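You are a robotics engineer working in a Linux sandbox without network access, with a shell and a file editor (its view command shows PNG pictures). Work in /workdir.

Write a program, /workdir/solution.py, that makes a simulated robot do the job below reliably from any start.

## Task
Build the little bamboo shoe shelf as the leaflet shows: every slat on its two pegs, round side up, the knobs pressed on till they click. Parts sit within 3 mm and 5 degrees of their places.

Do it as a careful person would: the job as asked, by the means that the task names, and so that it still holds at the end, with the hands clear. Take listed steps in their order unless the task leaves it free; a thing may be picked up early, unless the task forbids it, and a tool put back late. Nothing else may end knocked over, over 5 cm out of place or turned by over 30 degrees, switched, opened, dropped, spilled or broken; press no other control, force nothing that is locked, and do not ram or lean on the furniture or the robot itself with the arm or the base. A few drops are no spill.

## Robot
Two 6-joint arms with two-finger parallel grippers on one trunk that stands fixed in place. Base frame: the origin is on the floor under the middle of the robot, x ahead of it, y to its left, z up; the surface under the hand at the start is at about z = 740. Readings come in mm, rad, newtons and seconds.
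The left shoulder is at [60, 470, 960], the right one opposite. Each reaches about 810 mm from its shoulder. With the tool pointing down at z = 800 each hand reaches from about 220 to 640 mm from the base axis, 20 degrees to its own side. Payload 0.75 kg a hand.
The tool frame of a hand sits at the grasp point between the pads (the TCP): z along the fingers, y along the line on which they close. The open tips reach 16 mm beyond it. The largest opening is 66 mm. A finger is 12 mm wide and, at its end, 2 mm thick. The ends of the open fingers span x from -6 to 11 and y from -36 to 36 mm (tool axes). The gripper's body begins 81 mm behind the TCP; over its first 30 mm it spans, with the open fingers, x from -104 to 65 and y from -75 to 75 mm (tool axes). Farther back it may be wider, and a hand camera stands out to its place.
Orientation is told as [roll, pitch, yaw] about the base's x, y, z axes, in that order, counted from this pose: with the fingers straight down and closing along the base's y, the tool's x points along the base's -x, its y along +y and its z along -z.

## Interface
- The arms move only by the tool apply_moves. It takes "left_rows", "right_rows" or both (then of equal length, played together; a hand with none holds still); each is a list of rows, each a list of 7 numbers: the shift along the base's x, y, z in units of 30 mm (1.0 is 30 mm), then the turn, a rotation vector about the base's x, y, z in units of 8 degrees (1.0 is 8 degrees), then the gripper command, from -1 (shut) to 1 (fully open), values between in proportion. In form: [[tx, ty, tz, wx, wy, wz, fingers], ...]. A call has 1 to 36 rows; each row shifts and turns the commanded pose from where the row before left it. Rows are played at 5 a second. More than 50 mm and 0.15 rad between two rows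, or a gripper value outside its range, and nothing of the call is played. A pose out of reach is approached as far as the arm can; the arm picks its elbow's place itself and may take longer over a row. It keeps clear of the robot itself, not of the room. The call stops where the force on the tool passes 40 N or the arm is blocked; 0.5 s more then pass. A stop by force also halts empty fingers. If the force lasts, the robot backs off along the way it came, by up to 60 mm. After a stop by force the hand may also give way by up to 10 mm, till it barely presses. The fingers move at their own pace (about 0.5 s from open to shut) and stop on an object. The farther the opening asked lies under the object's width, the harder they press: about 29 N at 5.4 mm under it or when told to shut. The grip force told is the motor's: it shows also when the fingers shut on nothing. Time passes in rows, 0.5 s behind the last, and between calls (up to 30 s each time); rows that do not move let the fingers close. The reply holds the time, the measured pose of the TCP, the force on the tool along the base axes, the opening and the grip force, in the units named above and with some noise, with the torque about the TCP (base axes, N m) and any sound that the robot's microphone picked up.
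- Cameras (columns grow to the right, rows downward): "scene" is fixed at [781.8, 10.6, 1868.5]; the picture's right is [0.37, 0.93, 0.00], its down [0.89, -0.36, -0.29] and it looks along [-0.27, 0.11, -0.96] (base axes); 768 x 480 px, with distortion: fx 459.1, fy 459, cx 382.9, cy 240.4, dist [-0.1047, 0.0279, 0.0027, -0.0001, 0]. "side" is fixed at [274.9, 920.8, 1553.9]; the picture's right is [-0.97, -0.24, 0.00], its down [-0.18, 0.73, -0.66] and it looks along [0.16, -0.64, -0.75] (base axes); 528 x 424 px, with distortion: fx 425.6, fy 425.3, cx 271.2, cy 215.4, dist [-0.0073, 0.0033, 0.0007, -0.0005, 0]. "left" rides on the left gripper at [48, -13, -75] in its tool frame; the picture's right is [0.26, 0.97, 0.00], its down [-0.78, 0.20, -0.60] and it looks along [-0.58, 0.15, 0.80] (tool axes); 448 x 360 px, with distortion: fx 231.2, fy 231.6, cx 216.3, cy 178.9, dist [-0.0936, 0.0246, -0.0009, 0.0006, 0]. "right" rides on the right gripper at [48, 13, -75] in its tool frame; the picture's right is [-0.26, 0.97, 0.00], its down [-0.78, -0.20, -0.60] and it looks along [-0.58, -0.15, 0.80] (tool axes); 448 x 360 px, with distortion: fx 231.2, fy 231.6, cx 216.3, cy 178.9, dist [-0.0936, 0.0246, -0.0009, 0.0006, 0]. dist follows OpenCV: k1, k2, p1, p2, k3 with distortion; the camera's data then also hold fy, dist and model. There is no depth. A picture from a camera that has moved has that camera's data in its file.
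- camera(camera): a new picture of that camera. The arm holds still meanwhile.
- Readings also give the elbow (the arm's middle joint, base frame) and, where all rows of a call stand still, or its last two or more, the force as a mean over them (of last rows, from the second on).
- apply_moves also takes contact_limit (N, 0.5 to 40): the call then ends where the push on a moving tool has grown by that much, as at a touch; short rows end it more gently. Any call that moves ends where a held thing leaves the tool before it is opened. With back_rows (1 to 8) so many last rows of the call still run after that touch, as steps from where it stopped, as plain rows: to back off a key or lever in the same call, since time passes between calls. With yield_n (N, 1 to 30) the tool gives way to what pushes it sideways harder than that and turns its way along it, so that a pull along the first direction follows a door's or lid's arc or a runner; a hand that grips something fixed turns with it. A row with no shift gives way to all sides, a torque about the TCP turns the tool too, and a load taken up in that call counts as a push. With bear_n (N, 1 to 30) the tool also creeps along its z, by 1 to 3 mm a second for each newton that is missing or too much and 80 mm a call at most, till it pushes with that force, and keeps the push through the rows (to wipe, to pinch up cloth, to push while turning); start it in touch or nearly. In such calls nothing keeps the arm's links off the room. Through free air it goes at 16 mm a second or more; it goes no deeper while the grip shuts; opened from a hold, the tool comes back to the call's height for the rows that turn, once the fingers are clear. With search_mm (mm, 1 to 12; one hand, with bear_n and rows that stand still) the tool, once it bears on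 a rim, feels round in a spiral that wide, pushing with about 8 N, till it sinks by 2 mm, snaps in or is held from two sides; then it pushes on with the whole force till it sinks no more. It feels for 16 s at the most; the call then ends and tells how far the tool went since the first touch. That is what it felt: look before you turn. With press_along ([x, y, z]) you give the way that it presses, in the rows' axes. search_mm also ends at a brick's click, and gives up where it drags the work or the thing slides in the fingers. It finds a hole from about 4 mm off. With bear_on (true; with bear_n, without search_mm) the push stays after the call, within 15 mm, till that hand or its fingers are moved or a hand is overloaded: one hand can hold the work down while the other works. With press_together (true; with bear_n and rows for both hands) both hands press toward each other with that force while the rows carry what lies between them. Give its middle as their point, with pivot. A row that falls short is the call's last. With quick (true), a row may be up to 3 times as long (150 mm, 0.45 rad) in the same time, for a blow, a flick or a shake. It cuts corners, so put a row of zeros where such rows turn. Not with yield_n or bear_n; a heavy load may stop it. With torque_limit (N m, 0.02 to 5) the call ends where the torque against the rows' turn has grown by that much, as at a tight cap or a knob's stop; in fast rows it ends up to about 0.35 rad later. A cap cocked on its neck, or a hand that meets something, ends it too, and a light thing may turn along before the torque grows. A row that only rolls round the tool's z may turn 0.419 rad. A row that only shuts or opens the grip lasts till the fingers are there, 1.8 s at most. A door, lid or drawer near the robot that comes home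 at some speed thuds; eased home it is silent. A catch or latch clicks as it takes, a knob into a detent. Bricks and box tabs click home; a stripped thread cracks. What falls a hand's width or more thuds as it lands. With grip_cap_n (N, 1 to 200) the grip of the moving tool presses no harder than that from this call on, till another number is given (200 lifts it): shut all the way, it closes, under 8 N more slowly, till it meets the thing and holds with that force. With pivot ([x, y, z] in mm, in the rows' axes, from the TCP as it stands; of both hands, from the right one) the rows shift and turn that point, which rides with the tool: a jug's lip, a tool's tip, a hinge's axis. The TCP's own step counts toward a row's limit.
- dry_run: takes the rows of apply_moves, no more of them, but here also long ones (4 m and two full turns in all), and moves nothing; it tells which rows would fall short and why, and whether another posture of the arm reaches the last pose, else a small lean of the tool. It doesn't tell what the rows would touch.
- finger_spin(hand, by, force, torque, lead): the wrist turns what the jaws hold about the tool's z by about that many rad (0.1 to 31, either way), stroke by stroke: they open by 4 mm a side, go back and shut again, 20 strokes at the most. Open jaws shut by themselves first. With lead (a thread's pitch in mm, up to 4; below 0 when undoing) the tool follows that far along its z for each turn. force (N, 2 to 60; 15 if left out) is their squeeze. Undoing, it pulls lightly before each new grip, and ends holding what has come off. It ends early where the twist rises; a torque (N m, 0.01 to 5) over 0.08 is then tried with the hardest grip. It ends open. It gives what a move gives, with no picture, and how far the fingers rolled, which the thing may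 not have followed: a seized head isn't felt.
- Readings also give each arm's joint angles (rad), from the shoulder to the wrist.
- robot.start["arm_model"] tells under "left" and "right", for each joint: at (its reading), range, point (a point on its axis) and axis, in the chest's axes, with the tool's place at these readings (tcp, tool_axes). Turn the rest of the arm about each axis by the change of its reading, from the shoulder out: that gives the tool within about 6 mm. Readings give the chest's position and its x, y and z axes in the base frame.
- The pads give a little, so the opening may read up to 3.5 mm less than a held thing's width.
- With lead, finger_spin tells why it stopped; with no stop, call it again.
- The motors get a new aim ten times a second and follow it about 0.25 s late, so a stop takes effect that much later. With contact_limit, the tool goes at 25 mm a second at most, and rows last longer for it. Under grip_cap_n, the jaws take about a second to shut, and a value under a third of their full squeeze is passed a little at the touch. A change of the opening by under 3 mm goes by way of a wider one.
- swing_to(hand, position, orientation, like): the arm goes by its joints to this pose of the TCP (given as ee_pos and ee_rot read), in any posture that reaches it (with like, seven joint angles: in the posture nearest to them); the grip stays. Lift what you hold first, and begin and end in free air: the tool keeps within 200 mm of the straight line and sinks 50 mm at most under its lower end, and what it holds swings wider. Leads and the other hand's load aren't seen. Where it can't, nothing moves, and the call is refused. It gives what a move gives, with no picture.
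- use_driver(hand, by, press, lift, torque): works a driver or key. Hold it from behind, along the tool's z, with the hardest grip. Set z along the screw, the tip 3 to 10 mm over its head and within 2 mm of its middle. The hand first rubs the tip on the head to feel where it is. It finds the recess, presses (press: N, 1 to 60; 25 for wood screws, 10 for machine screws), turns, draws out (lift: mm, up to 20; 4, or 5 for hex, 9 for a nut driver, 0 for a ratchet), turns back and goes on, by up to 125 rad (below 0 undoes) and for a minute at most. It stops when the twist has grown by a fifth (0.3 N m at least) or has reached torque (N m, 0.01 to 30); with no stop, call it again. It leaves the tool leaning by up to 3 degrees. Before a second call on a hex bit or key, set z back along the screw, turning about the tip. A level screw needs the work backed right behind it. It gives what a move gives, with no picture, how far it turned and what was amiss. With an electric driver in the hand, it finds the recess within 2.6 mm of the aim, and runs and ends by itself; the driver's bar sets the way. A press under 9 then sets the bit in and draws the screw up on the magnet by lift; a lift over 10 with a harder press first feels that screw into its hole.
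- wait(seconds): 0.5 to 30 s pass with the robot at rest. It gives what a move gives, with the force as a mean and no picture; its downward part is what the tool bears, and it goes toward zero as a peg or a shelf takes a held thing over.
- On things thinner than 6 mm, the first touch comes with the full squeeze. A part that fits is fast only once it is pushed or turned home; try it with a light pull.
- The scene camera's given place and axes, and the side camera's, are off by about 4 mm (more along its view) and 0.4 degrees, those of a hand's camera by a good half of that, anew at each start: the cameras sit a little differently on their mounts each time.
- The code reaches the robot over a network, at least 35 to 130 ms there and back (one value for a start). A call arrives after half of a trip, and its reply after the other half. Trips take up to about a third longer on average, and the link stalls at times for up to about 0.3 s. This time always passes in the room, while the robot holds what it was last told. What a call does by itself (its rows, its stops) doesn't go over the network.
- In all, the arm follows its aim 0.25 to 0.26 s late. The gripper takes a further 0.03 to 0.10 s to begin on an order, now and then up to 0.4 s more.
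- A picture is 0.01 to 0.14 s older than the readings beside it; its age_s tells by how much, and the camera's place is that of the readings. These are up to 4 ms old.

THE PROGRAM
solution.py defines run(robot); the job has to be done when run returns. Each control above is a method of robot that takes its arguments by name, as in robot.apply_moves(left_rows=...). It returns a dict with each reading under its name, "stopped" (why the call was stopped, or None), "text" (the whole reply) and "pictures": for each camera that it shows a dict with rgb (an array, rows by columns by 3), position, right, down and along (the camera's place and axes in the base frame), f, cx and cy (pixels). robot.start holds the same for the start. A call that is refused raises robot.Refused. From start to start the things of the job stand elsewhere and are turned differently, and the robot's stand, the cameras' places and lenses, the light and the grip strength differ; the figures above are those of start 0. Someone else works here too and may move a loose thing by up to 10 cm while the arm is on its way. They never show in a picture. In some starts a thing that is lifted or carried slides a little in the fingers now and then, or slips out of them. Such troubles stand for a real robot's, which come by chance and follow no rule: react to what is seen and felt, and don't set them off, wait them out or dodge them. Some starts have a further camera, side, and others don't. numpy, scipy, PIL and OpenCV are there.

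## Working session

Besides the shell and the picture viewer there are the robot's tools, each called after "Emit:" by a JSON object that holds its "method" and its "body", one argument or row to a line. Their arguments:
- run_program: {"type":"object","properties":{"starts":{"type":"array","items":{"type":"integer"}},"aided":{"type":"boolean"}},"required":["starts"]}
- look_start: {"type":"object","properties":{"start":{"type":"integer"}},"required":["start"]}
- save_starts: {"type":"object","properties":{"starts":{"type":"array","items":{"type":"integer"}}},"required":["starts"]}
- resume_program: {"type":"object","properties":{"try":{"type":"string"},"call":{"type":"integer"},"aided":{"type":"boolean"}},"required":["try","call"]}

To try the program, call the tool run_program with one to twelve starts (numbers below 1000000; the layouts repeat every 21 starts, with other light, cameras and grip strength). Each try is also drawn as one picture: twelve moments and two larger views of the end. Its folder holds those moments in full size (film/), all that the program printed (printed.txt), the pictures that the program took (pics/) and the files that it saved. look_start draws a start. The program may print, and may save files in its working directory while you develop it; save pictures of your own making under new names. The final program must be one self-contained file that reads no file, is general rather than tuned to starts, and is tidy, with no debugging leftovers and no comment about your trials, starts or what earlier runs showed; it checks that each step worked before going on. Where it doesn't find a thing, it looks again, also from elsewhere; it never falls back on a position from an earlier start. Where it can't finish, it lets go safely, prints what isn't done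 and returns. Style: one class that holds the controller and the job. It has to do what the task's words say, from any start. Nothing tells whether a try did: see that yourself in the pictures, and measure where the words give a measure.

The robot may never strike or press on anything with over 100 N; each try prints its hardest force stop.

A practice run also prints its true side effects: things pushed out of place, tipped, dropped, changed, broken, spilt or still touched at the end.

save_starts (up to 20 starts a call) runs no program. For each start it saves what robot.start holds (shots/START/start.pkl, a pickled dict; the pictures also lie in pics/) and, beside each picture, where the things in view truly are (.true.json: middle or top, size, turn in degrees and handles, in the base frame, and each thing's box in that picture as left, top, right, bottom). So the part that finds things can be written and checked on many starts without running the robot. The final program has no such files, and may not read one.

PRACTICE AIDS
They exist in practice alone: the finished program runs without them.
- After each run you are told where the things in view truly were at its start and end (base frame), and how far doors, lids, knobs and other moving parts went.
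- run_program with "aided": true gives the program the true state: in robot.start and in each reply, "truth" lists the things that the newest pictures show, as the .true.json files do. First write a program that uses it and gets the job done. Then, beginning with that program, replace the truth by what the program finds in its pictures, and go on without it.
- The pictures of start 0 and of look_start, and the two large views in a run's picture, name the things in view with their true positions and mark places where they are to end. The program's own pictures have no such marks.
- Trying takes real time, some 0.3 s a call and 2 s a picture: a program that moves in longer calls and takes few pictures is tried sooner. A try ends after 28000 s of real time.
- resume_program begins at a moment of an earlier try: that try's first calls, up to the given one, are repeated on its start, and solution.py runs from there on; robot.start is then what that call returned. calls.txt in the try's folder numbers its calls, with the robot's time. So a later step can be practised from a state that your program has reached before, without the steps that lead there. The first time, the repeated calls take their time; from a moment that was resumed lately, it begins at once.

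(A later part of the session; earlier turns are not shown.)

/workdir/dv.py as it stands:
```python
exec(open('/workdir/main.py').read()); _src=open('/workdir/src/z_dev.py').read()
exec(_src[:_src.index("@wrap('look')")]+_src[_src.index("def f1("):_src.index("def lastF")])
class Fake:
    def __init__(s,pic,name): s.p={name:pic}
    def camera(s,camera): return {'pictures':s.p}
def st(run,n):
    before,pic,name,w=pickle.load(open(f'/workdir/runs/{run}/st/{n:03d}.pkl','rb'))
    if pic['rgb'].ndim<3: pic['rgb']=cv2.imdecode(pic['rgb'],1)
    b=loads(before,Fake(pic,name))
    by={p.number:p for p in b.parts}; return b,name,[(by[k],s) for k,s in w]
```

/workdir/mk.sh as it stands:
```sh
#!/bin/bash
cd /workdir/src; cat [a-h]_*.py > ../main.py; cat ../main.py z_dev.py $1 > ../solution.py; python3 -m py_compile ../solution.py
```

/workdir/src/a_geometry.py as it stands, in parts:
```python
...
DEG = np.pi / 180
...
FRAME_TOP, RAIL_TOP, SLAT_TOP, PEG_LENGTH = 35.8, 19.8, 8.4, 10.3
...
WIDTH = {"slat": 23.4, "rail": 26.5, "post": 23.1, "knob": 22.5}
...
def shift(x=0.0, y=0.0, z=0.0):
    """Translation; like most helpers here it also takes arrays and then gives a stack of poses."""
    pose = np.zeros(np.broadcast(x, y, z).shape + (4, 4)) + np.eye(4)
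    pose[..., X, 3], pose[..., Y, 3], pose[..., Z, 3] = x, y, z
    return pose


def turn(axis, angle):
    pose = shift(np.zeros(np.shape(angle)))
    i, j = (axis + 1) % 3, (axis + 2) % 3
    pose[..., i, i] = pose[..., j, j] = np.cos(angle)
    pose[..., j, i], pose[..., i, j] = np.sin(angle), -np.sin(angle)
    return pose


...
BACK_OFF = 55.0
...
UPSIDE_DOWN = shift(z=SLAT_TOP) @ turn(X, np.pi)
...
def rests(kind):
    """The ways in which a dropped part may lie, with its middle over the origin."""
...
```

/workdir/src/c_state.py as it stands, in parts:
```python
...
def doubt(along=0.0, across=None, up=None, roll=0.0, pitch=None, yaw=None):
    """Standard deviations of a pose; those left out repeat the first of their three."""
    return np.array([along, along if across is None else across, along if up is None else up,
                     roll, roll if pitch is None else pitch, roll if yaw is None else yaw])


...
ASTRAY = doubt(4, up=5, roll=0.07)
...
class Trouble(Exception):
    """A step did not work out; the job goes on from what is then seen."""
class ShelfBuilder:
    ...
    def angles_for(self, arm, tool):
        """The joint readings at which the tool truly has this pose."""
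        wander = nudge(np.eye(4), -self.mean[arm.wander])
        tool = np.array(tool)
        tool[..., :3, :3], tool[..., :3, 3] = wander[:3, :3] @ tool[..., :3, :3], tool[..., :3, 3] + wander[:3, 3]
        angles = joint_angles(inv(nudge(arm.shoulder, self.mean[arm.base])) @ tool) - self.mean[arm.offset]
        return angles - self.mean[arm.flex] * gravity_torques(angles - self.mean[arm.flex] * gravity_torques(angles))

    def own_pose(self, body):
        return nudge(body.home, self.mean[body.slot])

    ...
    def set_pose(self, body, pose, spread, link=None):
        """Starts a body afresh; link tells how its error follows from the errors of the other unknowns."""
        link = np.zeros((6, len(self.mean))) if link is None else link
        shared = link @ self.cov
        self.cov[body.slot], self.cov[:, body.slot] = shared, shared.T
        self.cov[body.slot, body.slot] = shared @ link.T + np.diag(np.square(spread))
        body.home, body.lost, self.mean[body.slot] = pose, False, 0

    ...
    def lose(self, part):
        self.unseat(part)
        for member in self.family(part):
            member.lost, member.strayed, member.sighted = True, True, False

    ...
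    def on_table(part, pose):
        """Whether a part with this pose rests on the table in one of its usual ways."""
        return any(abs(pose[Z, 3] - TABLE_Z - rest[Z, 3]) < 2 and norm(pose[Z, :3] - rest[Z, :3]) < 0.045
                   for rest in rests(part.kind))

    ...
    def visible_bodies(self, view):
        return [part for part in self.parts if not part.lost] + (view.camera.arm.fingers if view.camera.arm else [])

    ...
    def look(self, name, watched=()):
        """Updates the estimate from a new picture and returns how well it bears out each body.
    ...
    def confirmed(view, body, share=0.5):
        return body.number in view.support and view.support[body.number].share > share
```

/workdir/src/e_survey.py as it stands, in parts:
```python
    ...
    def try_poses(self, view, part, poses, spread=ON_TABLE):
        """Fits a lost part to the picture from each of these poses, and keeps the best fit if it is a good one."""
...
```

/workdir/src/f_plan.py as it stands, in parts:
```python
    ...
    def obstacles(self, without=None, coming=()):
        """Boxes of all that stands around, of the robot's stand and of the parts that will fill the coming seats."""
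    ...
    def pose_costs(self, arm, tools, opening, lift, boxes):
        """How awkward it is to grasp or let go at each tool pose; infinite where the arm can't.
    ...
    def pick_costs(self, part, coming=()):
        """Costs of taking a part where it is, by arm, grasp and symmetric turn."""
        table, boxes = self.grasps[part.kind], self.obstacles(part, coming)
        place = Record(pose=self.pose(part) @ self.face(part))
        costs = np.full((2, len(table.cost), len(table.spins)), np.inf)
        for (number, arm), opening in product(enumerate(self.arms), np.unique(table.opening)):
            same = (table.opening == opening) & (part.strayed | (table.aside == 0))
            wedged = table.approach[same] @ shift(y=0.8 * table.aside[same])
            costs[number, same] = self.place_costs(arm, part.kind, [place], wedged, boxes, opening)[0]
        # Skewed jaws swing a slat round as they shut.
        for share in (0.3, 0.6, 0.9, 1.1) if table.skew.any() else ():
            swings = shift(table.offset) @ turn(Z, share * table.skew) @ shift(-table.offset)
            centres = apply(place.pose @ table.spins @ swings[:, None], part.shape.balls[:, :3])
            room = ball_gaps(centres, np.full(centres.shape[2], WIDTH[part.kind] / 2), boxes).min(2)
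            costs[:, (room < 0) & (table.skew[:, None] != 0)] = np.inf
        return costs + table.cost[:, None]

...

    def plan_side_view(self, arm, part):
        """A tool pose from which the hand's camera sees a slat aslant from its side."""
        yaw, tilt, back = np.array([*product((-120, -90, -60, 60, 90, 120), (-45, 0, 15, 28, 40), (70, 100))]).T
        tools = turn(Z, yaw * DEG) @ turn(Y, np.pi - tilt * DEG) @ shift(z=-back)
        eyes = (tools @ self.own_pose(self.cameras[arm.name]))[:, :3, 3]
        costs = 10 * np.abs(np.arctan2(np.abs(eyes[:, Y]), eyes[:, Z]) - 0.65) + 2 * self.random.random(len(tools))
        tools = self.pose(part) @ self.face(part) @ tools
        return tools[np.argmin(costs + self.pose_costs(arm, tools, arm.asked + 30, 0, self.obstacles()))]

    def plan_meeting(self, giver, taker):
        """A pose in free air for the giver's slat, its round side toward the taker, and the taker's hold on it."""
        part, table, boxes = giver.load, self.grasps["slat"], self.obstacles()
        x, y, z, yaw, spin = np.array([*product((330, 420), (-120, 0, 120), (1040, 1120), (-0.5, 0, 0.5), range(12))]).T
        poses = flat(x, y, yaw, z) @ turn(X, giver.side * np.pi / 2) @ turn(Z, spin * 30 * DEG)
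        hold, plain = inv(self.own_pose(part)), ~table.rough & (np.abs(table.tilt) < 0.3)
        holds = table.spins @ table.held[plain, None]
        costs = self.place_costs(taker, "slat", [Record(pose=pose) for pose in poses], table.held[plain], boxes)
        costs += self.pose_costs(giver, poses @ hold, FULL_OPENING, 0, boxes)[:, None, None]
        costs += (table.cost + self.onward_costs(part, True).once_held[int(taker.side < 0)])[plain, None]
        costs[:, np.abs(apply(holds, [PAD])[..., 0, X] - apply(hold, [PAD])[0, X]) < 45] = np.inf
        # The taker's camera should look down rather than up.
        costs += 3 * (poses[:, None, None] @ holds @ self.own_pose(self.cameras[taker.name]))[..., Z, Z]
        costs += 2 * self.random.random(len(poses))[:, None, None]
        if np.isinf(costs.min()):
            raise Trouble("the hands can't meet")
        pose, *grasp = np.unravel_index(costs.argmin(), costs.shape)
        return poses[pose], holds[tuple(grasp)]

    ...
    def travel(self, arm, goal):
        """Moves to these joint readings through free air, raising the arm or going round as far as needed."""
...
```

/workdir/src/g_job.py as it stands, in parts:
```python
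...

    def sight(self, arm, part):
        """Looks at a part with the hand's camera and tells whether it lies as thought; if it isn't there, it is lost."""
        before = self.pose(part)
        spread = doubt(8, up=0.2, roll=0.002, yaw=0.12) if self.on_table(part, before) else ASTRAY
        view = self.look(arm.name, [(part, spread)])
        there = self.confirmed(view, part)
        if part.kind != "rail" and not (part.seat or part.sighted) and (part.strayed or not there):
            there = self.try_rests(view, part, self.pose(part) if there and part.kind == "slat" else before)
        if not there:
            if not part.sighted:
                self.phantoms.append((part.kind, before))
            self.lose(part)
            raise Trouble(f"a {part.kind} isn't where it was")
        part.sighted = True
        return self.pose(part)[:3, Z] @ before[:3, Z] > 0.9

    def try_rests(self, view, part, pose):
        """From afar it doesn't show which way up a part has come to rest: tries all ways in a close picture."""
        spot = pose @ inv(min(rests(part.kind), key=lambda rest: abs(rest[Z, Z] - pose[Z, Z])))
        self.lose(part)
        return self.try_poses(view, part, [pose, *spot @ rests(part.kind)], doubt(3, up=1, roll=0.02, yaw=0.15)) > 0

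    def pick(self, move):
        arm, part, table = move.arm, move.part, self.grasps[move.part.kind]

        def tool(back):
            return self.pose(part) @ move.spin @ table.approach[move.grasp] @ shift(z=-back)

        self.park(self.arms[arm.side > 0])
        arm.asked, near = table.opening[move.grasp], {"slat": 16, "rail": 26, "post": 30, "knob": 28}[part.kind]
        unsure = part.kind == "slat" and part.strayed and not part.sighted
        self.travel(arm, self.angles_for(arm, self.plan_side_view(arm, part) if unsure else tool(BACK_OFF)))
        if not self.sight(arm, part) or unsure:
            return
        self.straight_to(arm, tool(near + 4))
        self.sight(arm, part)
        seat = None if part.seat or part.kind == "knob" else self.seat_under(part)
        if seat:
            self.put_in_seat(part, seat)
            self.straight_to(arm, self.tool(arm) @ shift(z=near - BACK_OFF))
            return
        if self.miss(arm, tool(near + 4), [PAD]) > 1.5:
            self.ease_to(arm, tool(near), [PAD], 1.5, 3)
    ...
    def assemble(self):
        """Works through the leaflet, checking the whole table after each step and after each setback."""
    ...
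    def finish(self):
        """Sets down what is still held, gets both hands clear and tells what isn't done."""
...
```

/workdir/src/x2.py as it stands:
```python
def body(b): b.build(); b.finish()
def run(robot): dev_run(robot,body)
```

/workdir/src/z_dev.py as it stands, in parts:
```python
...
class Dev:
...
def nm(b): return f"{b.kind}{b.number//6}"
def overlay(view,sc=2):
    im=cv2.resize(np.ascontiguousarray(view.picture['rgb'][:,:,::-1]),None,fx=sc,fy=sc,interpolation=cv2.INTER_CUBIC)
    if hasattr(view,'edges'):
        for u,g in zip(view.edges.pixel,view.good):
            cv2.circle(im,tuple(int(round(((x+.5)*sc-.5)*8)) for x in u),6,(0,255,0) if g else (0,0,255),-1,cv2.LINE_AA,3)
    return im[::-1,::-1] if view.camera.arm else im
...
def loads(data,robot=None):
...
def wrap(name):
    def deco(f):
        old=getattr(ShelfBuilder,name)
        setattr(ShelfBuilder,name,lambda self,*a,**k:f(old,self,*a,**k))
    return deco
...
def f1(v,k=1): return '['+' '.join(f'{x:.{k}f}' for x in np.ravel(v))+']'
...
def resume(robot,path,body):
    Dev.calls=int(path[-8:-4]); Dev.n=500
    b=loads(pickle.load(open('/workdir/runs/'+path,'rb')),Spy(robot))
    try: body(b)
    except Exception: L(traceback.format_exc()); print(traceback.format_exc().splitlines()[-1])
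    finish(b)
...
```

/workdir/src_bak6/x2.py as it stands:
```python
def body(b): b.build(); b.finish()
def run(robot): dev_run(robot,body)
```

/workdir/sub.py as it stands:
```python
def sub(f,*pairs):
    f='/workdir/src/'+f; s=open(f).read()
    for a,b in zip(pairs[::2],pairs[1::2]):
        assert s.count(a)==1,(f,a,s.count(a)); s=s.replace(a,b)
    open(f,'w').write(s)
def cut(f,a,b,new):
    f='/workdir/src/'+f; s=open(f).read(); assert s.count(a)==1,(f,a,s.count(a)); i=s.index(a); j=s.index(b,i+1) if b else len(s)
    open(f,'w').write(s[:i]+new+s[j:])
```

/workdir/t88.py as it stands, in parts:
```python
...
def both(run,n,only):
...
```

```bash
cd /workdir && cat > e.py <<'EOF'
from sub import *
sub('g_job.py', '''        if part.kind != "rail" and not (part.seat or part.sighted) and (part.strayed or not there):
''', '''        toppled = part.strayed or not there and part.kind != "slat"
        if toppled and part.kind != "rail" and not (part.seat or part.sighted):
''')
sub('f_plan.py', '''(part.strayed | (table.aside == 0))''', '''((table.aside == 0) | (part.strayed or part.setbacks > 0))''')
EOF
python3 e.py; cat > rs.sh <<'EOF'
#!/bin/bash
# rs.sh RUN/bNNNN.pkl [puts]
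cat > src/x4.py <<EOT
Dev.puts=0
@wrap('put')
def _(old,self,arm,p):
    old(self,arm,p); Dev.puts+=1
    if Dev.puts>=${2:-99}: raise Late
def body(b):
    try: b.assemble()
    except Late: pass
    b.finish()
def run(robot): resume(robot,'$1',body)
EOT
./mk.sh x4.py
EOF
cat > t90.py <<'EOF'
exec(open('/workdir/dv.py').read())
b=loads(pickle.load(open('runs/'+sys.argv[1],'rb')))
for p in b.parts:
    if p.strayed and p.kind in WIDTH and not p.lost and not p.seat:
        t=time.time(); c=b.pick_costs(p); print(nm(p),p.sighted,f1(b.pose(p)[:3,3],0),f1(c.min((1,2))),time.time()-t)
        k=np.unravel_index(c.argmin(),c.shape); T=b.grasps[p.kind]; print(' offset',T.offset[k[1]],'tilt',T.tilt[k[1]]/DEG,'aside',T.aside[k[1]])
        if p.kind=='slat':
            arm=b.arms[k[0]]; tool=b.plan_side_view(arm,p); print(' side',f1(tool[:3,3],0),f1(tool[:3,2],2),f1(b.angles_for(arm,tool),2))
            for g in (k[1],30,40):
              for a in b.arms:
                a.load,p.arm=p,a; b.set_pose(p,inv(UPSIDE_DOWN@T.held[g]),doubt()); o=b.arms[a.side>0]; t=time.time()
                pose,hold=b.plan_meeting(a,o); print(' meet',a.name,T.offset[g],f1(pose[:3,3],0),f1(pose[:3,0],2),f1(pose[:3,2],2),f1(hold[:3,3],0),'giver',f1(b.angles_for(a,pose@inv(b.own_pose(p))),2),'taker',f1(b.angles_for(o,pose@hold),2),'cam',f1((pose@hold@b.own_pose(b.cameras[o.name]))[:3,2],2),round(time.time()-t,1)); a.load=None
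EOF
export OMP_NUM_THREADS=1; ./rs.sh 019_start49/b0083.pkl 1; python3 t90.py 019_start49/b0083.pkl
```

```text
slat33 False [459 215 772] [0.0 inf] 0.2182915210723877
 offset -30.0 tilt 0.0 aside 0.0
 side [434 256 860] [0.24 -0.41 -0.88] [-0.39 0.23 2.08 -0.61 0.52 1.21]
 meet left -30.0 [420 0 1120] [-0.50 0.00 0.87] [0.00 -1.00 0.00] [30 -0 19] giver [-0.61 0.41 1.55 -1.81 1.01 2.56] taker [0.66 0.20 1.57 1.55 0.78 0.86] cam [0.24 0.66 -0.71] 13.6
 meet right -30.0 [420 120 1120] [-0.00 -0.00 1.00] [0.00 1.00 0.00] [30 -0 19] giver [0.81 0.66 1.13 1.83 0.78 -1.96] taker [-0.36 0.09 1.68 -1.41 1.19 -1.43] cam [-0.15 -0.67 -0.73] 15.2
 meet left -15.0 [420 -120 1120] [0.00 0.00 1.00] [0.00 -1.00 0.00] [30 -0 19] giver [-0.85 0.87 1.11 -2.49 1.19 2.44] taker [0.36 0.10 1.67 1.46 1.18 1.36] cam [-0.15 0.66 -0.73] 16.9
 meet right -15.0 [330 0 1120] [-0.00 -0.00 1.00] [0.00 1.00 0.00] [30 -0 19] giver [0.81 0.45 1.90 2.57 1.52 -2.72] taker [-0.76 0.05 1.74 -1.47 0.79 -1.47] cam [-0.15 -0.67 -0.73] 15.5
 meet left 15.0 [420 0 1120] [0.50 -0.00 -0.87] [0.00 -1.00 0.00] [-30 0 19] giver [-0.61 0.79 1.24 -2.14 1.60 -0.42] taker [0.66 0.20 1.57 1.55 0.78 0.86] cam [0.24 0.66 -0.71] 16.2
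 meet right 15.0 [330 0 1040] [0.50 0.00 -0.87] [0.00 1.00 0.00] [-30 0 19] giver [0.71 0.77 1.62 2.23 1.73 -0.00] taker [-0.83 0.08 2.02 -1.95 0.68 -0.40] cam [0.23 -0.67 -0.71] 16.7
```

Emit:
{"method": "resume_program", "body": {
  "try": "019_start49",
  "call": 83
}}

```text
start 49: the program ran to its end; ended at 1099 s after 317 calls; force stops 0; side effects: none; picture: runs/020_start49/film.png
truly, at the start (base frame, mm): shelf frame middle [455.0, 133.0, 763.0], turned -91.0 degrees; bamboo slat middle [384.0, 343.0, 744.0], turned -90.0 degrees; bamboo slat middle [433.0, -63.0, 744.0], turned -93.0 degrees; bamboo slat middle [371.0, 406.0, 744.0], turned -87.0 degrees; bamboo slat middle [321.0, -125.0, 744.0], turned -96.0 degrees; bamboo slat middle [243.0, 461.0, 744.0], turned -1.0 degrees; bamboo slat middle [574.0, -197.0, 744.0], turned -40.0 degrees; bamboo slat middle [365.0, 456.0, 744.0], turned -93.0 degrees; bamboo slat middle [397.0, -202.0, 744.0], turned -88.0 degrees; bamboo slat middle [386.0, 533.0, 744.0], turned -95.0 degrees; bamboo slat middle [369.0, -264.0, 744.0], turned -86.0 degrees; top rail middle [289.0, 134.0, 755.0], turned -82.0 degrees; top rail middle [590.0, 130.0, 755.0], turned -92.0 degrees; bamboo post middle [537.0, 545.0, 829.0], turned -84.0 degrees; bamboo post middle [542.0, 490.0, 829.0], turned -84.0 degrees; bamboo post middle [548.0, 434.0, 829.0], turned -84.0 degrees
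truly, at the end (base frame, mm): shelf frame middle [459.0, 133.0, 763.0], turned -90.0 degrees; bamboo slat middle [459.0, 132.0, 780.0], turned -90.0 degrees; bamboo slat middle [433.0, -63.0, 744.0], turned -93.0 degrees; bamboo slat middle [458.0, 83.0, 780.0], turned -90.0 degrees; bamboo slat middle [321.0, -125.0, 744.0], turned -96.0 degrees; bamboo slat middle [243.0, 461.0, 744.0], turned -1.0 degrees; bamboo slat middle [574.0, -197.0, 744.0], turned -40.0 degrees; bamboo slat middle [460.0, 233.0, 780.0], turned 90.0 degrees; bamboo slat middle [397.0, -202.0, 744.0], turned -88.0 degrees; bamboo slat middle [386.0, 533.0, 744.0], turned -95.0 degrees; bamboo slat middle [369.0, -264.0, 744.0], turned -86.0 degrees; top rail middle [289.0, 134.0, 755.0], turned -82.0 degrees; top rail middle [590.0, 130.0, 755.0], turned -92.0 degrees; bamboo post middle [537.0, 545.0, 829.0], turned -84.0 degrees; bamboo post middle [542.0, 490.0, 829.0], turned -84.0 degrees; bamboo post middle [548.0, 434.0, 829.0], turned -84.0 degrees
Not done: 2 of the 5 lower slats.
Not done: 4 of the 4 posts.
Not done: 2 of the 2 top rails.
Not done: 4 of the 4 knobs.
Not done: 5 of the 5 upper slats.
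seated [3, 0, 0, 0, 0] calls 400
```

```bash
cd /workdir && cut -c1-170 runs/020_start49/dev.txt | head -70; grep -cE 'TROUBLE' runs/020_start49/dev.txt; grep -E 'PICK|PUT|TROUBLE|TURN|SURVEY' runs/020_start49/dev.txt | cut -c1-150
```

```text
PICK c83 slat33 at [459 215 772] left cost 2.2 tcp [0 0 19] tilt 12 skew 0 rough 0 aside 0.0 t219
   travel left c83-85 q[-0.70 0.67 1.34 0.25 1.30 -2.31] left [6.3 -3.8 10.9][-1.7 -1.0 -0.6]
  look#501 c86 left agree 0.91 n9 slat33:0.92/0.65/254 5.6s
   sight moved [0.7 -15.3 5.5][11.7 1.8 0.6]
PICK c86 slat33 at [459 200 778] left cost 2.1 tcp [-30 0 19] tilt 12 skew 0 rough 0 aside 0.0 t251
   travel left c86-87 q[-0.79 0.50 1.62 0.34 1.06 -0.91] left [-3.4 0.7 -1.8][0.1 -2.3 0.0]
  look#502 c88 left agree 0.96 n10 slat33:0.97/0.81/171 0.8s
   sight moved [-0.8 -0.6 0.3][-0.9 0.0 -0.4]
    to c89 [2.2 7.4 -34.1][-0.9 -2.3 -0.3] left [1.9 -1.8 -0.2][0.1 -0.3 -0.4] F[1 -2 4]
  look#503 c90 left agree 0.90 n7 slat33:0.95/0.72/189 0.8s
   sight moved [0.3 0.2 -0.6][0.1 -0.4 -0.1]
    ease c90-92 [2.9 -0.6 -4.8]>[-1.8 -1.2 1.5][0.4 0.1 -0.9][-0.1 0.1 -0.0]
    to c93 [3.7 3.0 -16.3][-0.1 0.1 -0.0] left [1.1 -0.9 0.4][-0.1 -0.4 -0.4] F[-1 0 4]
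   opening 0 c94 -> 22.5 33.5
    to c95 [0.0 0.0 32.3][0.0 0.0 0.0] left [-0.7 0.7 -0.0][0.0 -0.1 -0.1] F[-0 0 -7]
  look#504 c96 left agree 0.97 n8 slat33:0.90/0.79/173 0.7s
   load moved [0.3 0.2 -0.6][-0.2 0.4 0.5] open 21.9
PUT c96 slat33 frame[0 -100 36] cost 0.0
   travel left c96-97 q[-0.94 0.82 1.09 0.21 1.13 -1.00] left [1.0 0.9 5.2][-0.1 0.0 -0.1]
  look#505 c98 left agree 0.92 n8 frame23:0.96/0.71/188 slat33:0.88/0.76/171 0.8s
   load moved [0.1 -0.1 -0.4][-0.1 0.2 -0.0] open 21.9
    to c99 [1.7 0.7 -9.8][-0.1 -0.2 -0.1] left [-0.0 -2.3 -0.0][-0.1 -0.2 -0.1] F[1 -3 4]
  look#506 c100 left agree 0.92 n8 frame23:0.91/0.64/180 slat33:0.87/0.76/166 finger+14:0.50/0.46/54 3.1s
   load moved [0.0 -0.0 -0.1][-0.0 0.1 -0.0] open 21.9
    ease c100-104 [-0.1 -2.2 -8.2]>[0.2 2.3 0.0][0.5 -1.8 1.7][-0.5 -1.6 0.5][0.5 0.6 -0.7][0.1 0.0 -0.2]
  look#507 c105 left agree 0.89 n8 frame23:0.88/0.62/170 slat33:0.92/0.70/169 4.3s
   load moved [-0.1 0.0 0.1][-0.6 1.2 0.0] open 21.9
    to c106 [0.0 0.7 -9.8][-0.5 -1.1 -0.3] left [0.9 -0.1 1.6][-0.4 -0.4 0.2] F[2 -4 6]
    to c107 [0.9 -0.1 -4.7][-0.4 -0.4 0.2] left [0.2 0.5 -3.9][0.1 0.1 0.4] F[2 -5 13]
   SEAT off [-0.2 -0.3 2.9 -0.2 -1.2 3.1] F[2 -5 13]
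  look#508 c109 left agree 0.90 n8 frame23:0.85/0.57/162 slat33:0.95/0.65/167 finger-13:0.53/0.43/47 6.1s
   load moved [-0.2 0.1 -0.1][-0.6 1.1 -0.3] open 21.8
    to c110 [0.0 0.0 17.7][0.0 0.0 0.0] left [-1.0 0.2 2.3][-0.3 -0.4 0.2] F[0 -0 -6]
  look#509 c111 left agree 0.90 n8 frame23:0.81/0.59/172 slat33:0.92/0.76/166 4.1s
   load moved [0.1 -0.0 -0.2][-0.6 0.2 0.0] open 21.8
    ease c111-114 [0.0 0.6 -4.6]>[-2.1 -2.0 -2.2][-1.0 -0.3 -0.6][-0.5 -0.1 -0.2][0.1 0.1 -0.2]
  look#510 c115 left agree 0.89 n8 frame23:0.84/0.60/165 slat33:0.90/0.76/167 4.2s
   load moved [0.0 -0.0 -0.2][-0.5 0.1 0.1] open 21.8
    to c116 [-0.2 -0.2 -9.2][-0.4 -0.0 -0.1] left [0.7 -0.4 1.7][-0.3 -0.4 0.2] F[1 -4 4]
    to c117 [0.7 -0.4 -4.6][-0.3 -0.4 0.2] left [0.4 -0.3 -4.3][-0.2 -0.2 0.3] F[-3 0 12]
   SEAT off [-0.5 0.5 3.4 -0.5 -0.2 3.0] F[-3 0 12]
  look#511 c119 left agree 0.89 n8 frame23:0.87/0.59/159 slat33:0.95/0.68/167 4.1s
   load moved [-0.0 0.1 0.0][-0.4 0.9 0.0] open 21.8
    to c120 [0.0 0.0 17.7][0.0 0.0 0.0] left [0.4 -0.8 2.2][-0.4 -0.5 0.6] F[0 -0 -6]
  look#512 c121 left agree 0.90 n8 frame23:0.88/0.69/164 slat33:0.93/0.77/162 0.8s
   load moved [0.1 -0.0 -0.2][-0.4 0.2 0.1] open 21.8
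    ease c121-125 [0.6 -1.2 -4.6]>[0.3 -0.2 0.8][-0.4 0.8 -2.5][-0.8 0.1 -1.0][0.2 -0.5 0.5][0.1 -0.0 -0.1]
  look#513 c126 left agree 0.88 n8 frame23:0.87/0.66/159 slat33:0.97/0.80/163 3.9s
   load moved [0.0 -0.0 -0.1][-0.3 0.1 0.1] open 21.8
    to c127 [0.4 -0.3 -8.1][-0.3 -0.2 -0.1] left [0.3 0.1 -1.0][-0.3 -0.3 -0.1] F[-1 -2 5]
    to c128 [0.3 0.1 -7.3][-0.3 -0.3 -0.1] left [-0.0 -0.0 -4.0][0.0 0.0 -0.1] F[-1 -2 13]
   SEAT off [0.1 -0.4 3.0 0.1 -0.2 3.0] F[-1 -2 13]
  look#514 c130 left agree 0.87 n8 frame23:0.86/0.59/158 slat33:0.95/0.77/162 3.9s
   load moved [0.0 0.0 -0.2][-0.3 1.1 0.0] open 21.8
    to c131 [0.0 0.0 17.5][0.0 0.0 0.0] left [-1.6 1.9 0.9][-0.3 -0.3 0.2] F[0 -1 -6]
  look#515 c132 left agree 0.89 n8 frame23:0.85/0.64/157 slat33:0.94/0.82/161 3.7s
   load moved [0.0 -0.0 -0.1][-0.3 0.2 0.0] open 21.8
    ease c132-136 [0.2 2.1 -6.4]>[1.6 -0.7 -1.8][-0.7 -0.8 -0.6][0.7 1.0 -0.7][1.2 -0.9 0.9][-0.1 -0.2 0.2]
  look#516 c137 left agree 0.86 n8 frame23:0.83/0.63/161 slat33:0.96/0.81/161 4.0s
   load moved [0.0 -0.0 -0.1][-0.2 0.1 0.1] open 21.8
    ease c137-139 [1.1 -0.7 1.0]>[-1.8 0.0 -0.7][-0.2 0.2 -0.5][0.0 0.0 0.2]
  look#517 c140 left agree 0.88 n8 frame23:0.86/0.65/149 slat33:0.96/0.86/160 3.9s
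   load moved [0.0 -0.0 -0.1][-0.2 0.2 0.1] open 21.8
    to c141 [0.0 0.2 -9.5][-0.2 -0.2 0.3] left [-2.4 0.7 -8.7][0.2 0.4 -0.1] F[-2 2 11]
   SEAT off [2.9 -0.3 13.7 2.9 0.1 14.7] F[-2 2 11]
  look#518 c143 left agree 0.89 n8 frame23:0.91/0.67/140 slat33:0.97/0.82/159 3.9s
   load moved [0.0 0.1 0.1][-0.1 1.7 0.2] open 21.8
    to c144 [0.0 0.0 7.5][0.0 0.0 0.0] left [0.3 -0.4 1.6][-0.2 -0.1 -0.0] F[1 -1 -7]
  look#519 c145 left agree 0.91 n8 frame23:0.90/0.72/143 slat33:0.98/0.87/158 0.8s
   load moved [0.1 -0.0 -0.1][-0.1 0.2 0.1] open 21.8
3
PICK c83 slat33 at [459 215 772] left cost 2.2 tcp [0 0 19] tilt 12 skew 0 rough 0 aside 0.0 t219
PICK c86 slat33 at [459 200 778] left cost 2.1 tcp [-30 0 19] tilt 12 skew 0 rough 0 aside 0.0 t251
PUT c96 slat33 frame[0 -100 36] cost 0.0
TROUBLE 180 a slat won't go into its place
SURVEY 184 [('slat33', '[128 745 1087 77 24]')]
PUT c184 slat33 frame[0 -100 36] cost 50.0
TROUBLE 254 a slat won't go into its place
SURVEY 258 [('slat33', '[129 742 1082 77 37]')]
PUT c258 slat33 frame[0 -100 36] cost 0.0
TROUBLE 331 a slat won't go into its place
SURVEY 338 [('slat33', '[459 201 778 -1 2]')]
PICK c338 slat33 at [459 201 778] left cost 6.9 tcp [22 0 18] tilt -12 skew 0 rough 0 aside 0.0 t1696
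PICK c340 slat33 at [460 193 772] left cost 6.9 tcp [-11 0 18] tilt 0 skew 0 rough 0 aside 0.0 t1727
PUT c348 slat33 frame[0 100 36] cost 0.0
```

```bash
cd /workdir && cat > t91.py <<'EOF'
# replay a sight look
exec(open('/workdir/dv.py').read())
ims=[]
for a in sys.argv[1:]:
    run,n=a.split(':'); b,name,w=st(run,int(n)); part=w[0][0]; arm=b.cameras[name].arm; old=ShelfBuilder.fit
    def fit(s,view,bodies,prior):
        r=old(s,view,bodies,prior); s.v=view
        if len(bodies)==1 and part.number in r[1]: S=r[1][part.number]; print('   fit',f1(s.pose(part)[:3,3],1),f1(s.pose(part)[:3,2],2),f1([S.score,S.share,S.points],2))
        return r
    b.fit=fit.__get__(b); print(a,f1(b.pose(part)[:3,3],0),part.strayed,part.sighted)
    try: print(b.sight(arm,part))
    except Trouble as t: print(t)
    print('end',f1(b.pose(part)[:3,3],1),f1(b.pose(part)[:3,2],2))
    old(b,b.v,b.visible_bodies(b.v),b.mean); ims.append(np.ascontiguousarray(overlay(b.v)))
cv2.imwrite('v/a.png',np.hstack(ims))
EOF
export OMP_NUM_THREADS=1; python3 t91.py 020_start49:501 020_start49:$(grep -A3 'PICK c338' runs/020_start49/dev.txt | grep -o 'look#[0-9]*' | head -1 | cut -c6-)
```

```text
020_start49:501 [459 215 772] True False
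   fit [459.1 213.4 776.8] [-0.07 -0.03 1.00] [0.22 0.24 211.00]
   fit [459.7 214.0 776.1] [-0.07 -0.02 1.00] [0.23 0.28 225.00]
   fit [459.0 199.9 777.8] [0.00 -0.20 0.98] [0.65 0.92 263.00]
   fit [459.0 200.0 777.7] [0.01 -0.20 0.98] [0.66 0.92 268.00]
   fit [459.3 199.8 777.8] [0.01 -0.21 0.98] [0.67 0.93 260.00]
   fit [459.3 199.8 777.8] [0.01 -0.21 0.98] [0.67 0.93 262.00]
   fit [459.3 197.6 785.6] [-0.00 0.15 -0.99] [0.57 0.82 268.00]
True
end [459.3 199.8 777.8] [0.01 -0.21 0.98]
020_start49:588 [459 201 778] True False
   fit [459.7 193.7 772.0] [0.05 0.19 0.98] [0.80 0.94 141.00]
   fit [459.7 193.3 771.5] [0.05 0.20 0.98] [0.81 0.93 134.00]
   fit [459.7 193.3 771.6] [0.05 0.20 0.98] [0.79 0.91 138.00]
   fit [460.2 195.0 773.4] [0.02 0.18 0.98] [0.72 0.92 150.00]
   fit [459.9 193.5 771.8] [0.05 0.20 0.98] [0.79 0.96 140.00]
   fit [459.9 193.5 771.8] [0.05 0.20 0.98] [0.80 0.97 143.00]
   fit [460.3 196.5 779.5] [-0.05 -0.16 -0.99] [0.78 0.91 153.00]
True
end [459.9 193.5 771.8] [0.05 0.20 0.98]
```

View /workdir/v/a.png

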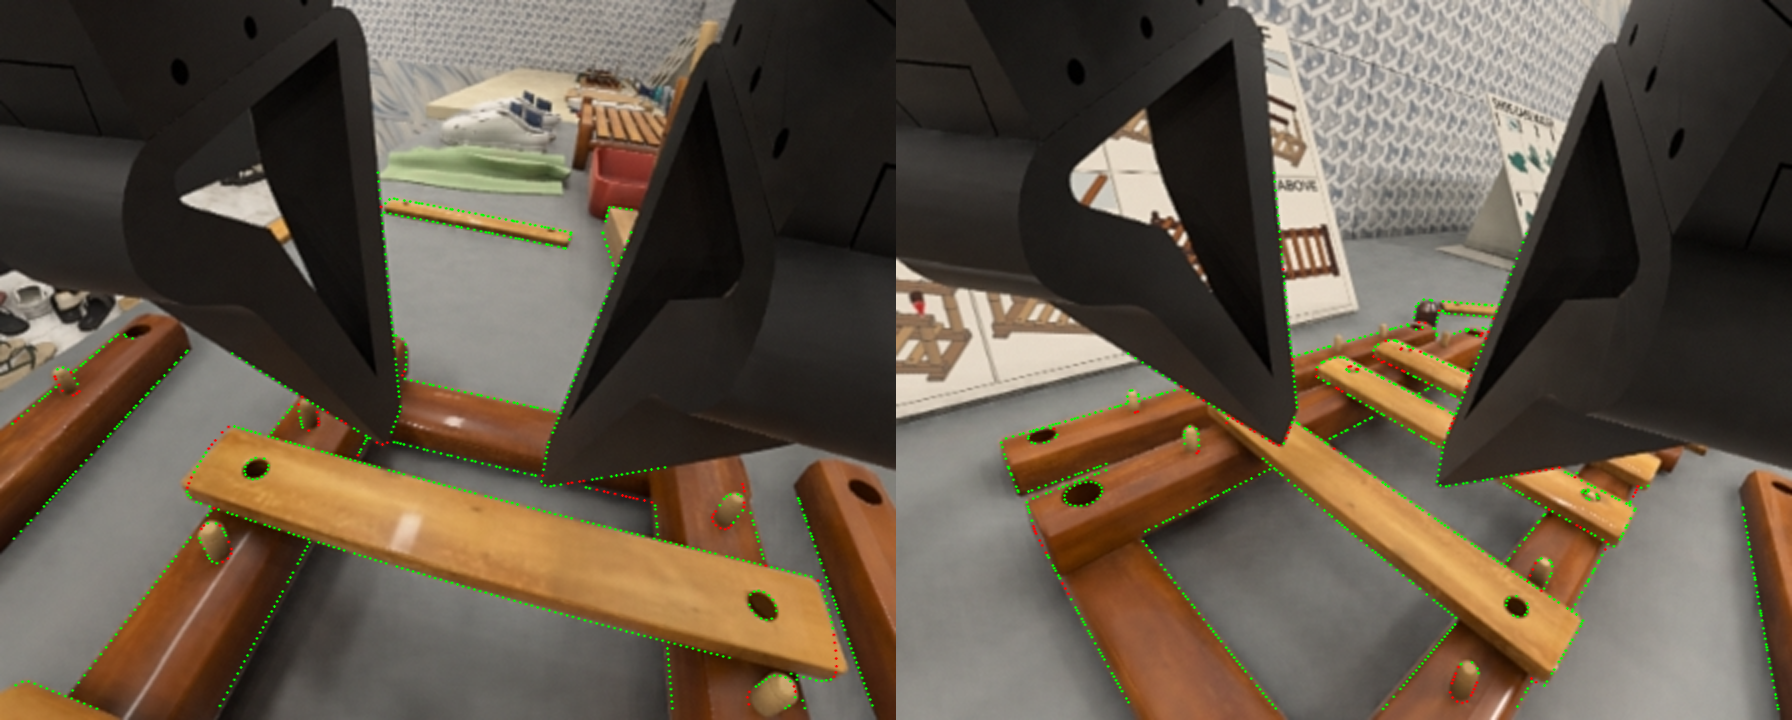

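```bash
cd /workdir && cat > e.py <<'EOF'
from sub import *
cut('g_job.py', '    def try_rests(self', '    def pick(self', '''    def try_rests(self, view, part, pose):
        """From afar it doesn't show which way up a part has come to rest: tries all ways in a close picture."""
        spot = pose @ inv(min(rests(part.kind), key=lambda rest: abs(rest[Z, Z] - pose[Z, Z])))
        poses = [pose, *spot @ rests(part.kind)]
        if part.kind == "slat":
            level = shift(z=SLAT_TOP) @ turn(X, -np.arctan2(spot[Z, Y], spot[Z, Z])) @ shift(z=-SLAT_TOP)
            poses = [*spot @ level @ rests("slat"), *poses[1:]]
        self.lose(part)
        return self.try_poses(view, part, poses, doubt(3, up=1.5, roll=0.02, yaw=0.15)) > 0

''')
sub('f_plan.py', '''(-45, 0, 15, 28, 40), (70, 100))]).T''', '''(-45, 0, 15, 28, 40), (85, 115))]).T''',
'''        costs = 10 * np.abs(np.arctan2(np.abs(eyes[:, Y]), eyes[:, Z]) - 0.65) + 2 * self.random.random(len(tools))
''', '''        costs = 10 * np.abs(np.arctan2(np.abs(eyes[:, Y]), eyes[:, Z]) - 0.65) + 6 * np.abs(np.cos(yaw * DEG))
''')
EOF
python3 e.py; ./mk.sh x2.py; export OMP_NUM_THREADS=1; python3 t91.py 020_start49:501 020_start49:588; cat o2.txt | tail -15
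```

```text
020_start49:501 [459 215 772] True False
   fit [459.1 213.4 776.8] [-0.07 -0.03 1.00] [0.22 0.24 211.00]
   fit [459.7 214.0 776.1] [-0.07 -0.02 1.00] [0.23 0.28 225.00]
   fit [459.0 199.9 777.8] [0.00 -0.20 0.98] [0.65 0.92 263.00]
   fit [459.0 200.0 777.7] [0.01 -0.20 0.98] [0.66 0.92 268.00]
   fit [459.3 199.4 777.7] [0.01 -0.06 1.00] [0.58 0.90 264.00]
   fit [459.2 197.8 785.8] [-0.01 0.02 -1.00] [0.79 0.95 267.00]
   fit [459.4 199.8 777.8] [0.01 -0.21 0.98] [0.66 0.93 262.00]
   fit [459.2 197.6 785.7] [-0.00 0.15 -0.99] [0.57 0.81 266.00]
False
end [459.2 197.8 785.8] [-0.01 0.02 -1.00]
020_start49:588 [459 201 778] True False
   fit [459.7 193.7 772.0] [0.05 0.19 0.98] [0.80 0.94 141.00]
   fit [459.7 193.3 771.5] [0.05 0.20 0.98] [0.81 0.93 134.00]
   fit [459.7 193.3 771.6] [0.05 0.20 0.98] [0.79 0.91 138.00]
   fit [460.2 195.0 773.4] [0.02 0.18 0.98] [0.72 0.92 150.00]
   fit [460.0 195.7 773.5] [0.02 0.03 1.00] [0.64 0.69 146.00]
   fit [460.2 198.7 782.4] [-0.03 -0.02 -1.00] [0.86 0.97 166.00]
   fit [459.9 193.4 771.7] [0.05 0.20 0.98] [0.81 0.97 138.00]
   fit [460.3 196.1 779.0] [-0.06 -0.16 -0.98] [0.78 0.92 161.00]
False
end [460.2 198.7 782.4] [-0.03 -0.02 -1.00]
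017_start30 34:-0.15 40:-0.05 33:-0.25 35:-0.29 31:-0.06 31:-0.04 31:-0.10 36:-0.11 37:-0.11 38:-0.10 38:-0.10 39:-0.11 36:-0.13 32:-0.13
017_start31 36:-0.12 40:-0.06 35:-0.11 33:-0.34 31:-0.33 32:-0.09
017_start32 32:-0.19 37:+0.08 39:-0.10 34:-0.16 40:-0.09 34:-0.24 33:-0.18
018_start33 31:-0.05 32:-0.03 33:-0.02 40:-0.17 36:-0.17 35:-0.04
018_start34 31:-0.11 32:-0.12 35:-0.10 38:-0.13 36:-0.39 33:-0.16 39:-0.09 33:-0.21 34:-0.09 39:-0.14 40:-0.15 34:-0.07 37:-0.24
018_start35 33:-0.20 36:-0.09 37:-0.11 38:-0.10 39:-0.18 31:-0.11 34:-0.07 35:-0.08 40:-0.09 32:-0.25 31:-0.16
018_start36 31:-0.09 32:-0.12 38:-0.01 39:-0.00 36:-0.21 33:-0.13 34:-0.01 35:-0.05 37:-0.03 40:-0.19
018_start37 31:-0.04 33:-0.06 35:-0.07 36:-0.09 40:-0.21 37:-0.25 37:-0.16 39:-0.08 38:-0.09 34:-0.24 32:-0.11 32:-0.14
018_start38 31:-0.15 32:-0.09 33:-0.07 34:-0.07 36:+0.00 40:-0.23 38:-0.12 39:-0.06 35:-0.13 36:-0.18 37:-0.39
018_start39 31:-0.12 35:-0.09 39:-0.14 31:-0.17 33:-0.08 36:-0.28 37:-0.11 38:-0.06 40:-0.15 32:-0.17 34:-0.32
018_start40 32:-0.10 35:-0.14 36:-0.08 39:-0.07 34:-0.18 37:-0.14 38:-0.07 38:-0.09 40:-0.08 33:-0.10 31:-0.12
018_start41 32:-0.10 33:-0.02 31:-0.08 34:-0.04 39:-0.09 35:-0.11 36:-0.11 37:-0.03 38:-0.04 40:+0.00
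018_start42 36:-0.12 40:-0.06 34:-0.37 33:-0.39 37:-0.09 38:-0.09 39:-0.02 31:-0.10 35:-0.23 32:-0.01 32:-0.08
018_start43 31:-0.10 32:-0.09 38:-0.08 36:-0.14 35:-0.30 37:-0.13 40:-0.11 40:-0.28 33:-0.10 34:-0.07 40:-0.13 37:-0.11 39:-0.27
018_start44 31:-0.06 35:-0.11 36:-0.07 37:-0.18 38:-0.20 32:-0.06 33:-0.05 34:-0.06 39:-0.07 40:-0.06
```

```bash
cd /workdir && cat > e.py <<'EOF'
from sub import *
cut('g_job.py', '    def sight(self', '    def pick(self', '''    def sight(self, arm, part):
        """Looks at a part with the hand's camera; if it isn't there, it is lost."""
        before = self.pose(part)
        spread = doubt(8, up=0.2, roll=0.002, yaw=0.12) if self.on_table(part, before) else ASTRAY
        view = self.look(arm.name, [(part, spread)])
        there = self.confirmed(view, part)
        if part.kind in ("knob", "post") and not (part.seat or part.sighted) and (part.strayed or not there):
            there = self.try_rests(view, part, before)
        if not there:
            if not part.sighted:
                self.phantoms.append((part.kind, before))
            self.lose(part)
            raise Trouble(f"a {part.kind} isn't where it was")
        part.sighted = True
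        return view

    def try_rests(self, view, part, pose):
        """From afar it doesn't show which way a round part has toppled: tries all ways in a close picture."""
        spot = pose @ inv(min(rests(part.kind), key=lambda rest: abs(rest[Z, Z] - pose[Z, Z])))
        self.lose(part)
        return self.try_poses(view, part, [pose, *spot @ rests(part.kind)], doubt(3, up=1, roll=0.02, yaw=0.15)) > 0

    def inspect(self, arm, slat):
        """Finds out which way up a stray slat lies. From one side, upside down looks like rolled: it takes both."""
        faces = None
        for side, spread in ((1, doubt(3, roll=0.15)), (-1, doubt(3, roll=0.012))):
            self.travel(arm, self.angles_for(arm, self.plan_side_view(arm, slat, side)))
            view, seen = self.sight(arm, slat), self.pose(slat)
            faces = faces or [Record(pose=seen @ rest, score=0) for rest in rests("slat")]
            for face in faces * 2:
                self.set_pose(slat, face.pose, spread)
                support = self.fit(view, [slat], self.mean)[1].get(slat.number)
                face.pose, face.score = self.pose(slat), face.score + (support.score if support else 0)
            self.set_pose(slat, seen, ASTRAY / 2)
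        self.set_pose(slat, max(faces, key=lambda face: face.score).pose, doubt(2, roll=0.02))

''')
sub('g_job.py', '''        unsure = part.kind == "slat" and part.strayed and not part.sighted
        self.travel(arm, self.angles_for(arm, self.plan_side_view(arm, part) if unsure else tool(BACK_OFF)))
        if not self.sight(arm, part) or unsure:
            return
''', '''        if part.kind == "slat" and part.strayed and not part.sighted:
            self.inspect(arm, part)
            return
        self.travel(arm, self.angles_for(arm, tool(BACK_OFF)))
        axis = self.pose(part)[:3, Z]
        self.sight(arm, part)
        if self.pose(part)[:3, Z] @ axis < 0.9:
            return
''')
cut('f_plan.py', '    def plan_side_view(self', '    def plan_meeting(self', '''    def plan_side_view(self, arm, part, side):
        """A tool pose from which the hand's camera sees a slat aslant, as far as possible from that side."""
        yaw, tilt, back = np.array([*product((-120, -90, -60, 60, 90, 120), range(-60, 41, 10), (85, 115))]).T
        tools = self.face(part) @ turn(Z, yaw * DEG) @ turn(Y, np.pi - tilt * DEG) @ shift(z=-back)
        eyes = (tools @ self.own_pose(self.cameras[arm.name]))[:, :3, 3]
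        costs = 12 * np.abs(np.arctan2(eyes[:, Y], np.abs(eyes[:, Z])) - 0.65 * side) + 6 * np.abs(np.cos(yaw * DEG))
        tools = self.pose(part) @ tools
        return tools[np.argmin(costs + self.pose_costs(arm, tools, arm.asked + 30, 0, self.obstacles()) / 2)]

''')
EOF
python3 e.py; ./mk.sh x2.py; cat > t92.py <<'EOF'
# inspect with two stored looks
exec(open('/workdir/dv.py').read())
faces=None
for a,spread in zip(sys.argv[1:],(doubt(3, roll=0.15),doubt(3, roll=0.012))):
    run,n=a.split(':'); b,name,w=st(run,int(n)); slat=w[0][0]; arm=b.cameras[name].arm
    view, seen = b.sight(arm, slat), b.pose(slat)
    faces = faces or [Record(pose=seen @ rest, score=0) for rest in rests("slat")]
    for face in faces * 2:
        face.pose[:3,3]+=seen[:3,3]-(face.pose@(UPSIDE_DOWN if face.pose[2,2]*seen[2,2]<0 else shift()))[:3,3] if a==sys.argv[2] and face.score<2 and os.environ.get('RE') else 0
        b.set_pose(slat, face.pose, spread)
        s = b.fit(view, [slat], b.mean)[1].get(slat.number)
        face.pose, face.score = b.pose(slat), face.score + s.score; print(n,f1(face.pose[:3,3]),f1(face.pose[:3,2],2),f1([s.score,s.share,face.score],2))
EOF
export OMP_NUM_THREADS=1; python3 t92.py 020_start49:501 020_start49:588;  python3 t92.py 020_start49:588 020_start49:501
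```

```text
501 [459.4 199.8 777.8] [0.01 -0.22 0.98] [0.67 0.92 0.67]
501 [459.1 197.7 785.8] [-0.01 0.03 -1.00] [0.78 0.95 0.78]
501 [459.3 199.9 777.8] [0.01 -0.22 0.98] [0.67 0.93 1.34]
501 [459.1 197.8 785.8] [-0.01 0.03 -1.00] [0.78 0.94 1.57]
588 [460.0 201.0 778.9] [-0.02 -0.21 0.98] [0.56 0.52 1.90]
588 [460.0 201.4 785.9] [-0.01 0.02 -1.00] [0.86 0.95 2.42]
588 [459.9 201.2 779.8] [-0.02 -0.20 0.98] [0.56 0.51 2.46]
588 [460.0 201.3 785.7] [-0.01 0.01 -1.00] [0.84 0.93 3.27]
588 [459.8 192.1 770.2] [0.06 0.23 0.97] [0.84 0.99 0.84]
588 [460.3 198.3 781.8] [-0.04 -0.06 -1.00] [0.86 0.96 0.86]
588 [459.7 191.2 769.3] [0.07 0.24 0.97] [0.84 0.99 1.68]
588 [460.3 198.7 782.2] [-0.04 -0.05 -1.00] [0.86 0.97 1.73]
501 [456.2 190.0 770.3] [0.12 0.24 0.96] [0.24 0.17 1.92]
501 [459.6 198.0 786.0] [-0.01 -0.03 -1.00] [0.72 0.95 2.44]
501 [456.3 189.0 770.2] [0.13 0.23 0.96] [0.26 0.23 2.18]
501 [459.4 198.1 785.9] [-0.01 -0.01 -1.00] [0.76 0.96 3.20]
```

```bash
cd /workdir && sed -i 's/^class Dev:\n    limit=6000//' src/z_dev.py && ./rs.sh 019_start49/b0083.pkl 1 && sed -i 's/^Dev.puts=0/Dev.puts=0; Dev.limit=700/' solution.py && tail -12 solution.py | head -3
```

```text
def _(old,self,arm):
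    pickle.dump(dumps(self),open(f'b{Dev.calls:04d}.pkl','wb')); L('TURNOVER',Dev.calls,arm.name); return old(self,arm)
Dev.puts=0; Dev.limit=700
```

Emit:
{"method": "resume_program", "body": {
  "try": "019_start49",
  "call": 83
}}

```text
start 49: the program ran to its end; ended at 375 s after 43 calls; force stops 0; side effects: none; picture: runs/021_start49/film.png
truly, at the start (base frame, mm): shelf frame middle [455.0, 133.0, 763.0], turned -91.0 degrees; bamboo slat middle [384.0, 343.0, 744.0], turned -90.0 degrees; bamboo slat middle [433.0, -63.0, 744.0], turned -93.0 degrees; bamboo slat middle [371.0, 406.0, 744.0], turned -87.0 degrees; bamboo slat middle [321.0, -125.0, 744.0], turned -96.0 degrees; bamboo slat middle [243.0, 461.0, 744.0], turned -1.0 degrees; bamboo slat middle [574.0, -197.0, 744.0], turned -40.0 degrees; bamboo slat middle [365.0, 456.0, 744.0], turned -93.0 degrees; bamboo slat middle [397.0, -202.0, 744.0], turned -88.0 degrees; bamboo slat middle [386.0, 533.0, 744.0], turned -95.0 degrees; bamboo slat middle [369.0, -264.0, 744.0], turned -86.0 degrees; top rail middle [289.0, 134.0, 755.0], turned -82.0 degrees; top rail middle [590.0, 130.0, 755.0], turned -92.0 degrees; bamboo post middle [537.0, 545.0, 829.0], turned -84.0 degrees; bamboo post middle [542.0, 490.0, 829.0], turned -84.0 degrees; bamboo post middle [548.0, 434.0, 829.0], turned -84.0 degrees
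truly, at the end (base frame, mm): shelf frame middle [455.0, 133.0, 763.0], turned -91.0 degrees; bamboo slat middle [455.0, 132.0, 780.0], turned -91.0 degrees; bamboo slat middle [433.0, -63.0, 744.0], turned -93.0 degrees; bamboo slat middle [454.0, 82.0, 780.0], turned -91.0 degrees; bamboo slat middle [321.0, -125.0, 744.0], turned -96.0 degrees; bamboo slat middle [243.0, 461.0, 744.0], turned -1.0 degrees; bamboo slat middle [574.0, -197.0, 744.0], turned -40.0 degrees; bamboo slat middle [455.0, 33.0, 780.0], turned -91.0 degrees; bamboo slat middle [397.0, -202.0, 744.0], turned -88.0 degrees; bamboo slat middle [386.0, 533.0, 744.0], turned -95.0 degrees; bamboo slat middle [369.0, -264.0, 744.0], turned -86.0 degrees; top rail middle [289.0, 134.0, 755.0], turned -82.0 degrees; top rail middle [590.0, 130.0, 755.0], turned -92.0 degrees; bamboo post middle [537.0, 545.0, 829.0], turned -84.0 degrees; bamboo post middle [542.0, 490.0, 829.0], turned -84.0 degrees; bamboo post middle [548.0, 434.0, 829.0], turned -84.0 degrees
Not done: 2 of the 5 lower slats.
Not done: 4 of the 4 posts.
Not done: 2 of the 2 top rails.
Not done: 4 of the 4 knobs.
Not done: 5 of the 5 upper slats.
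seated [3, 0, 0, 0, 0] calls 126
```

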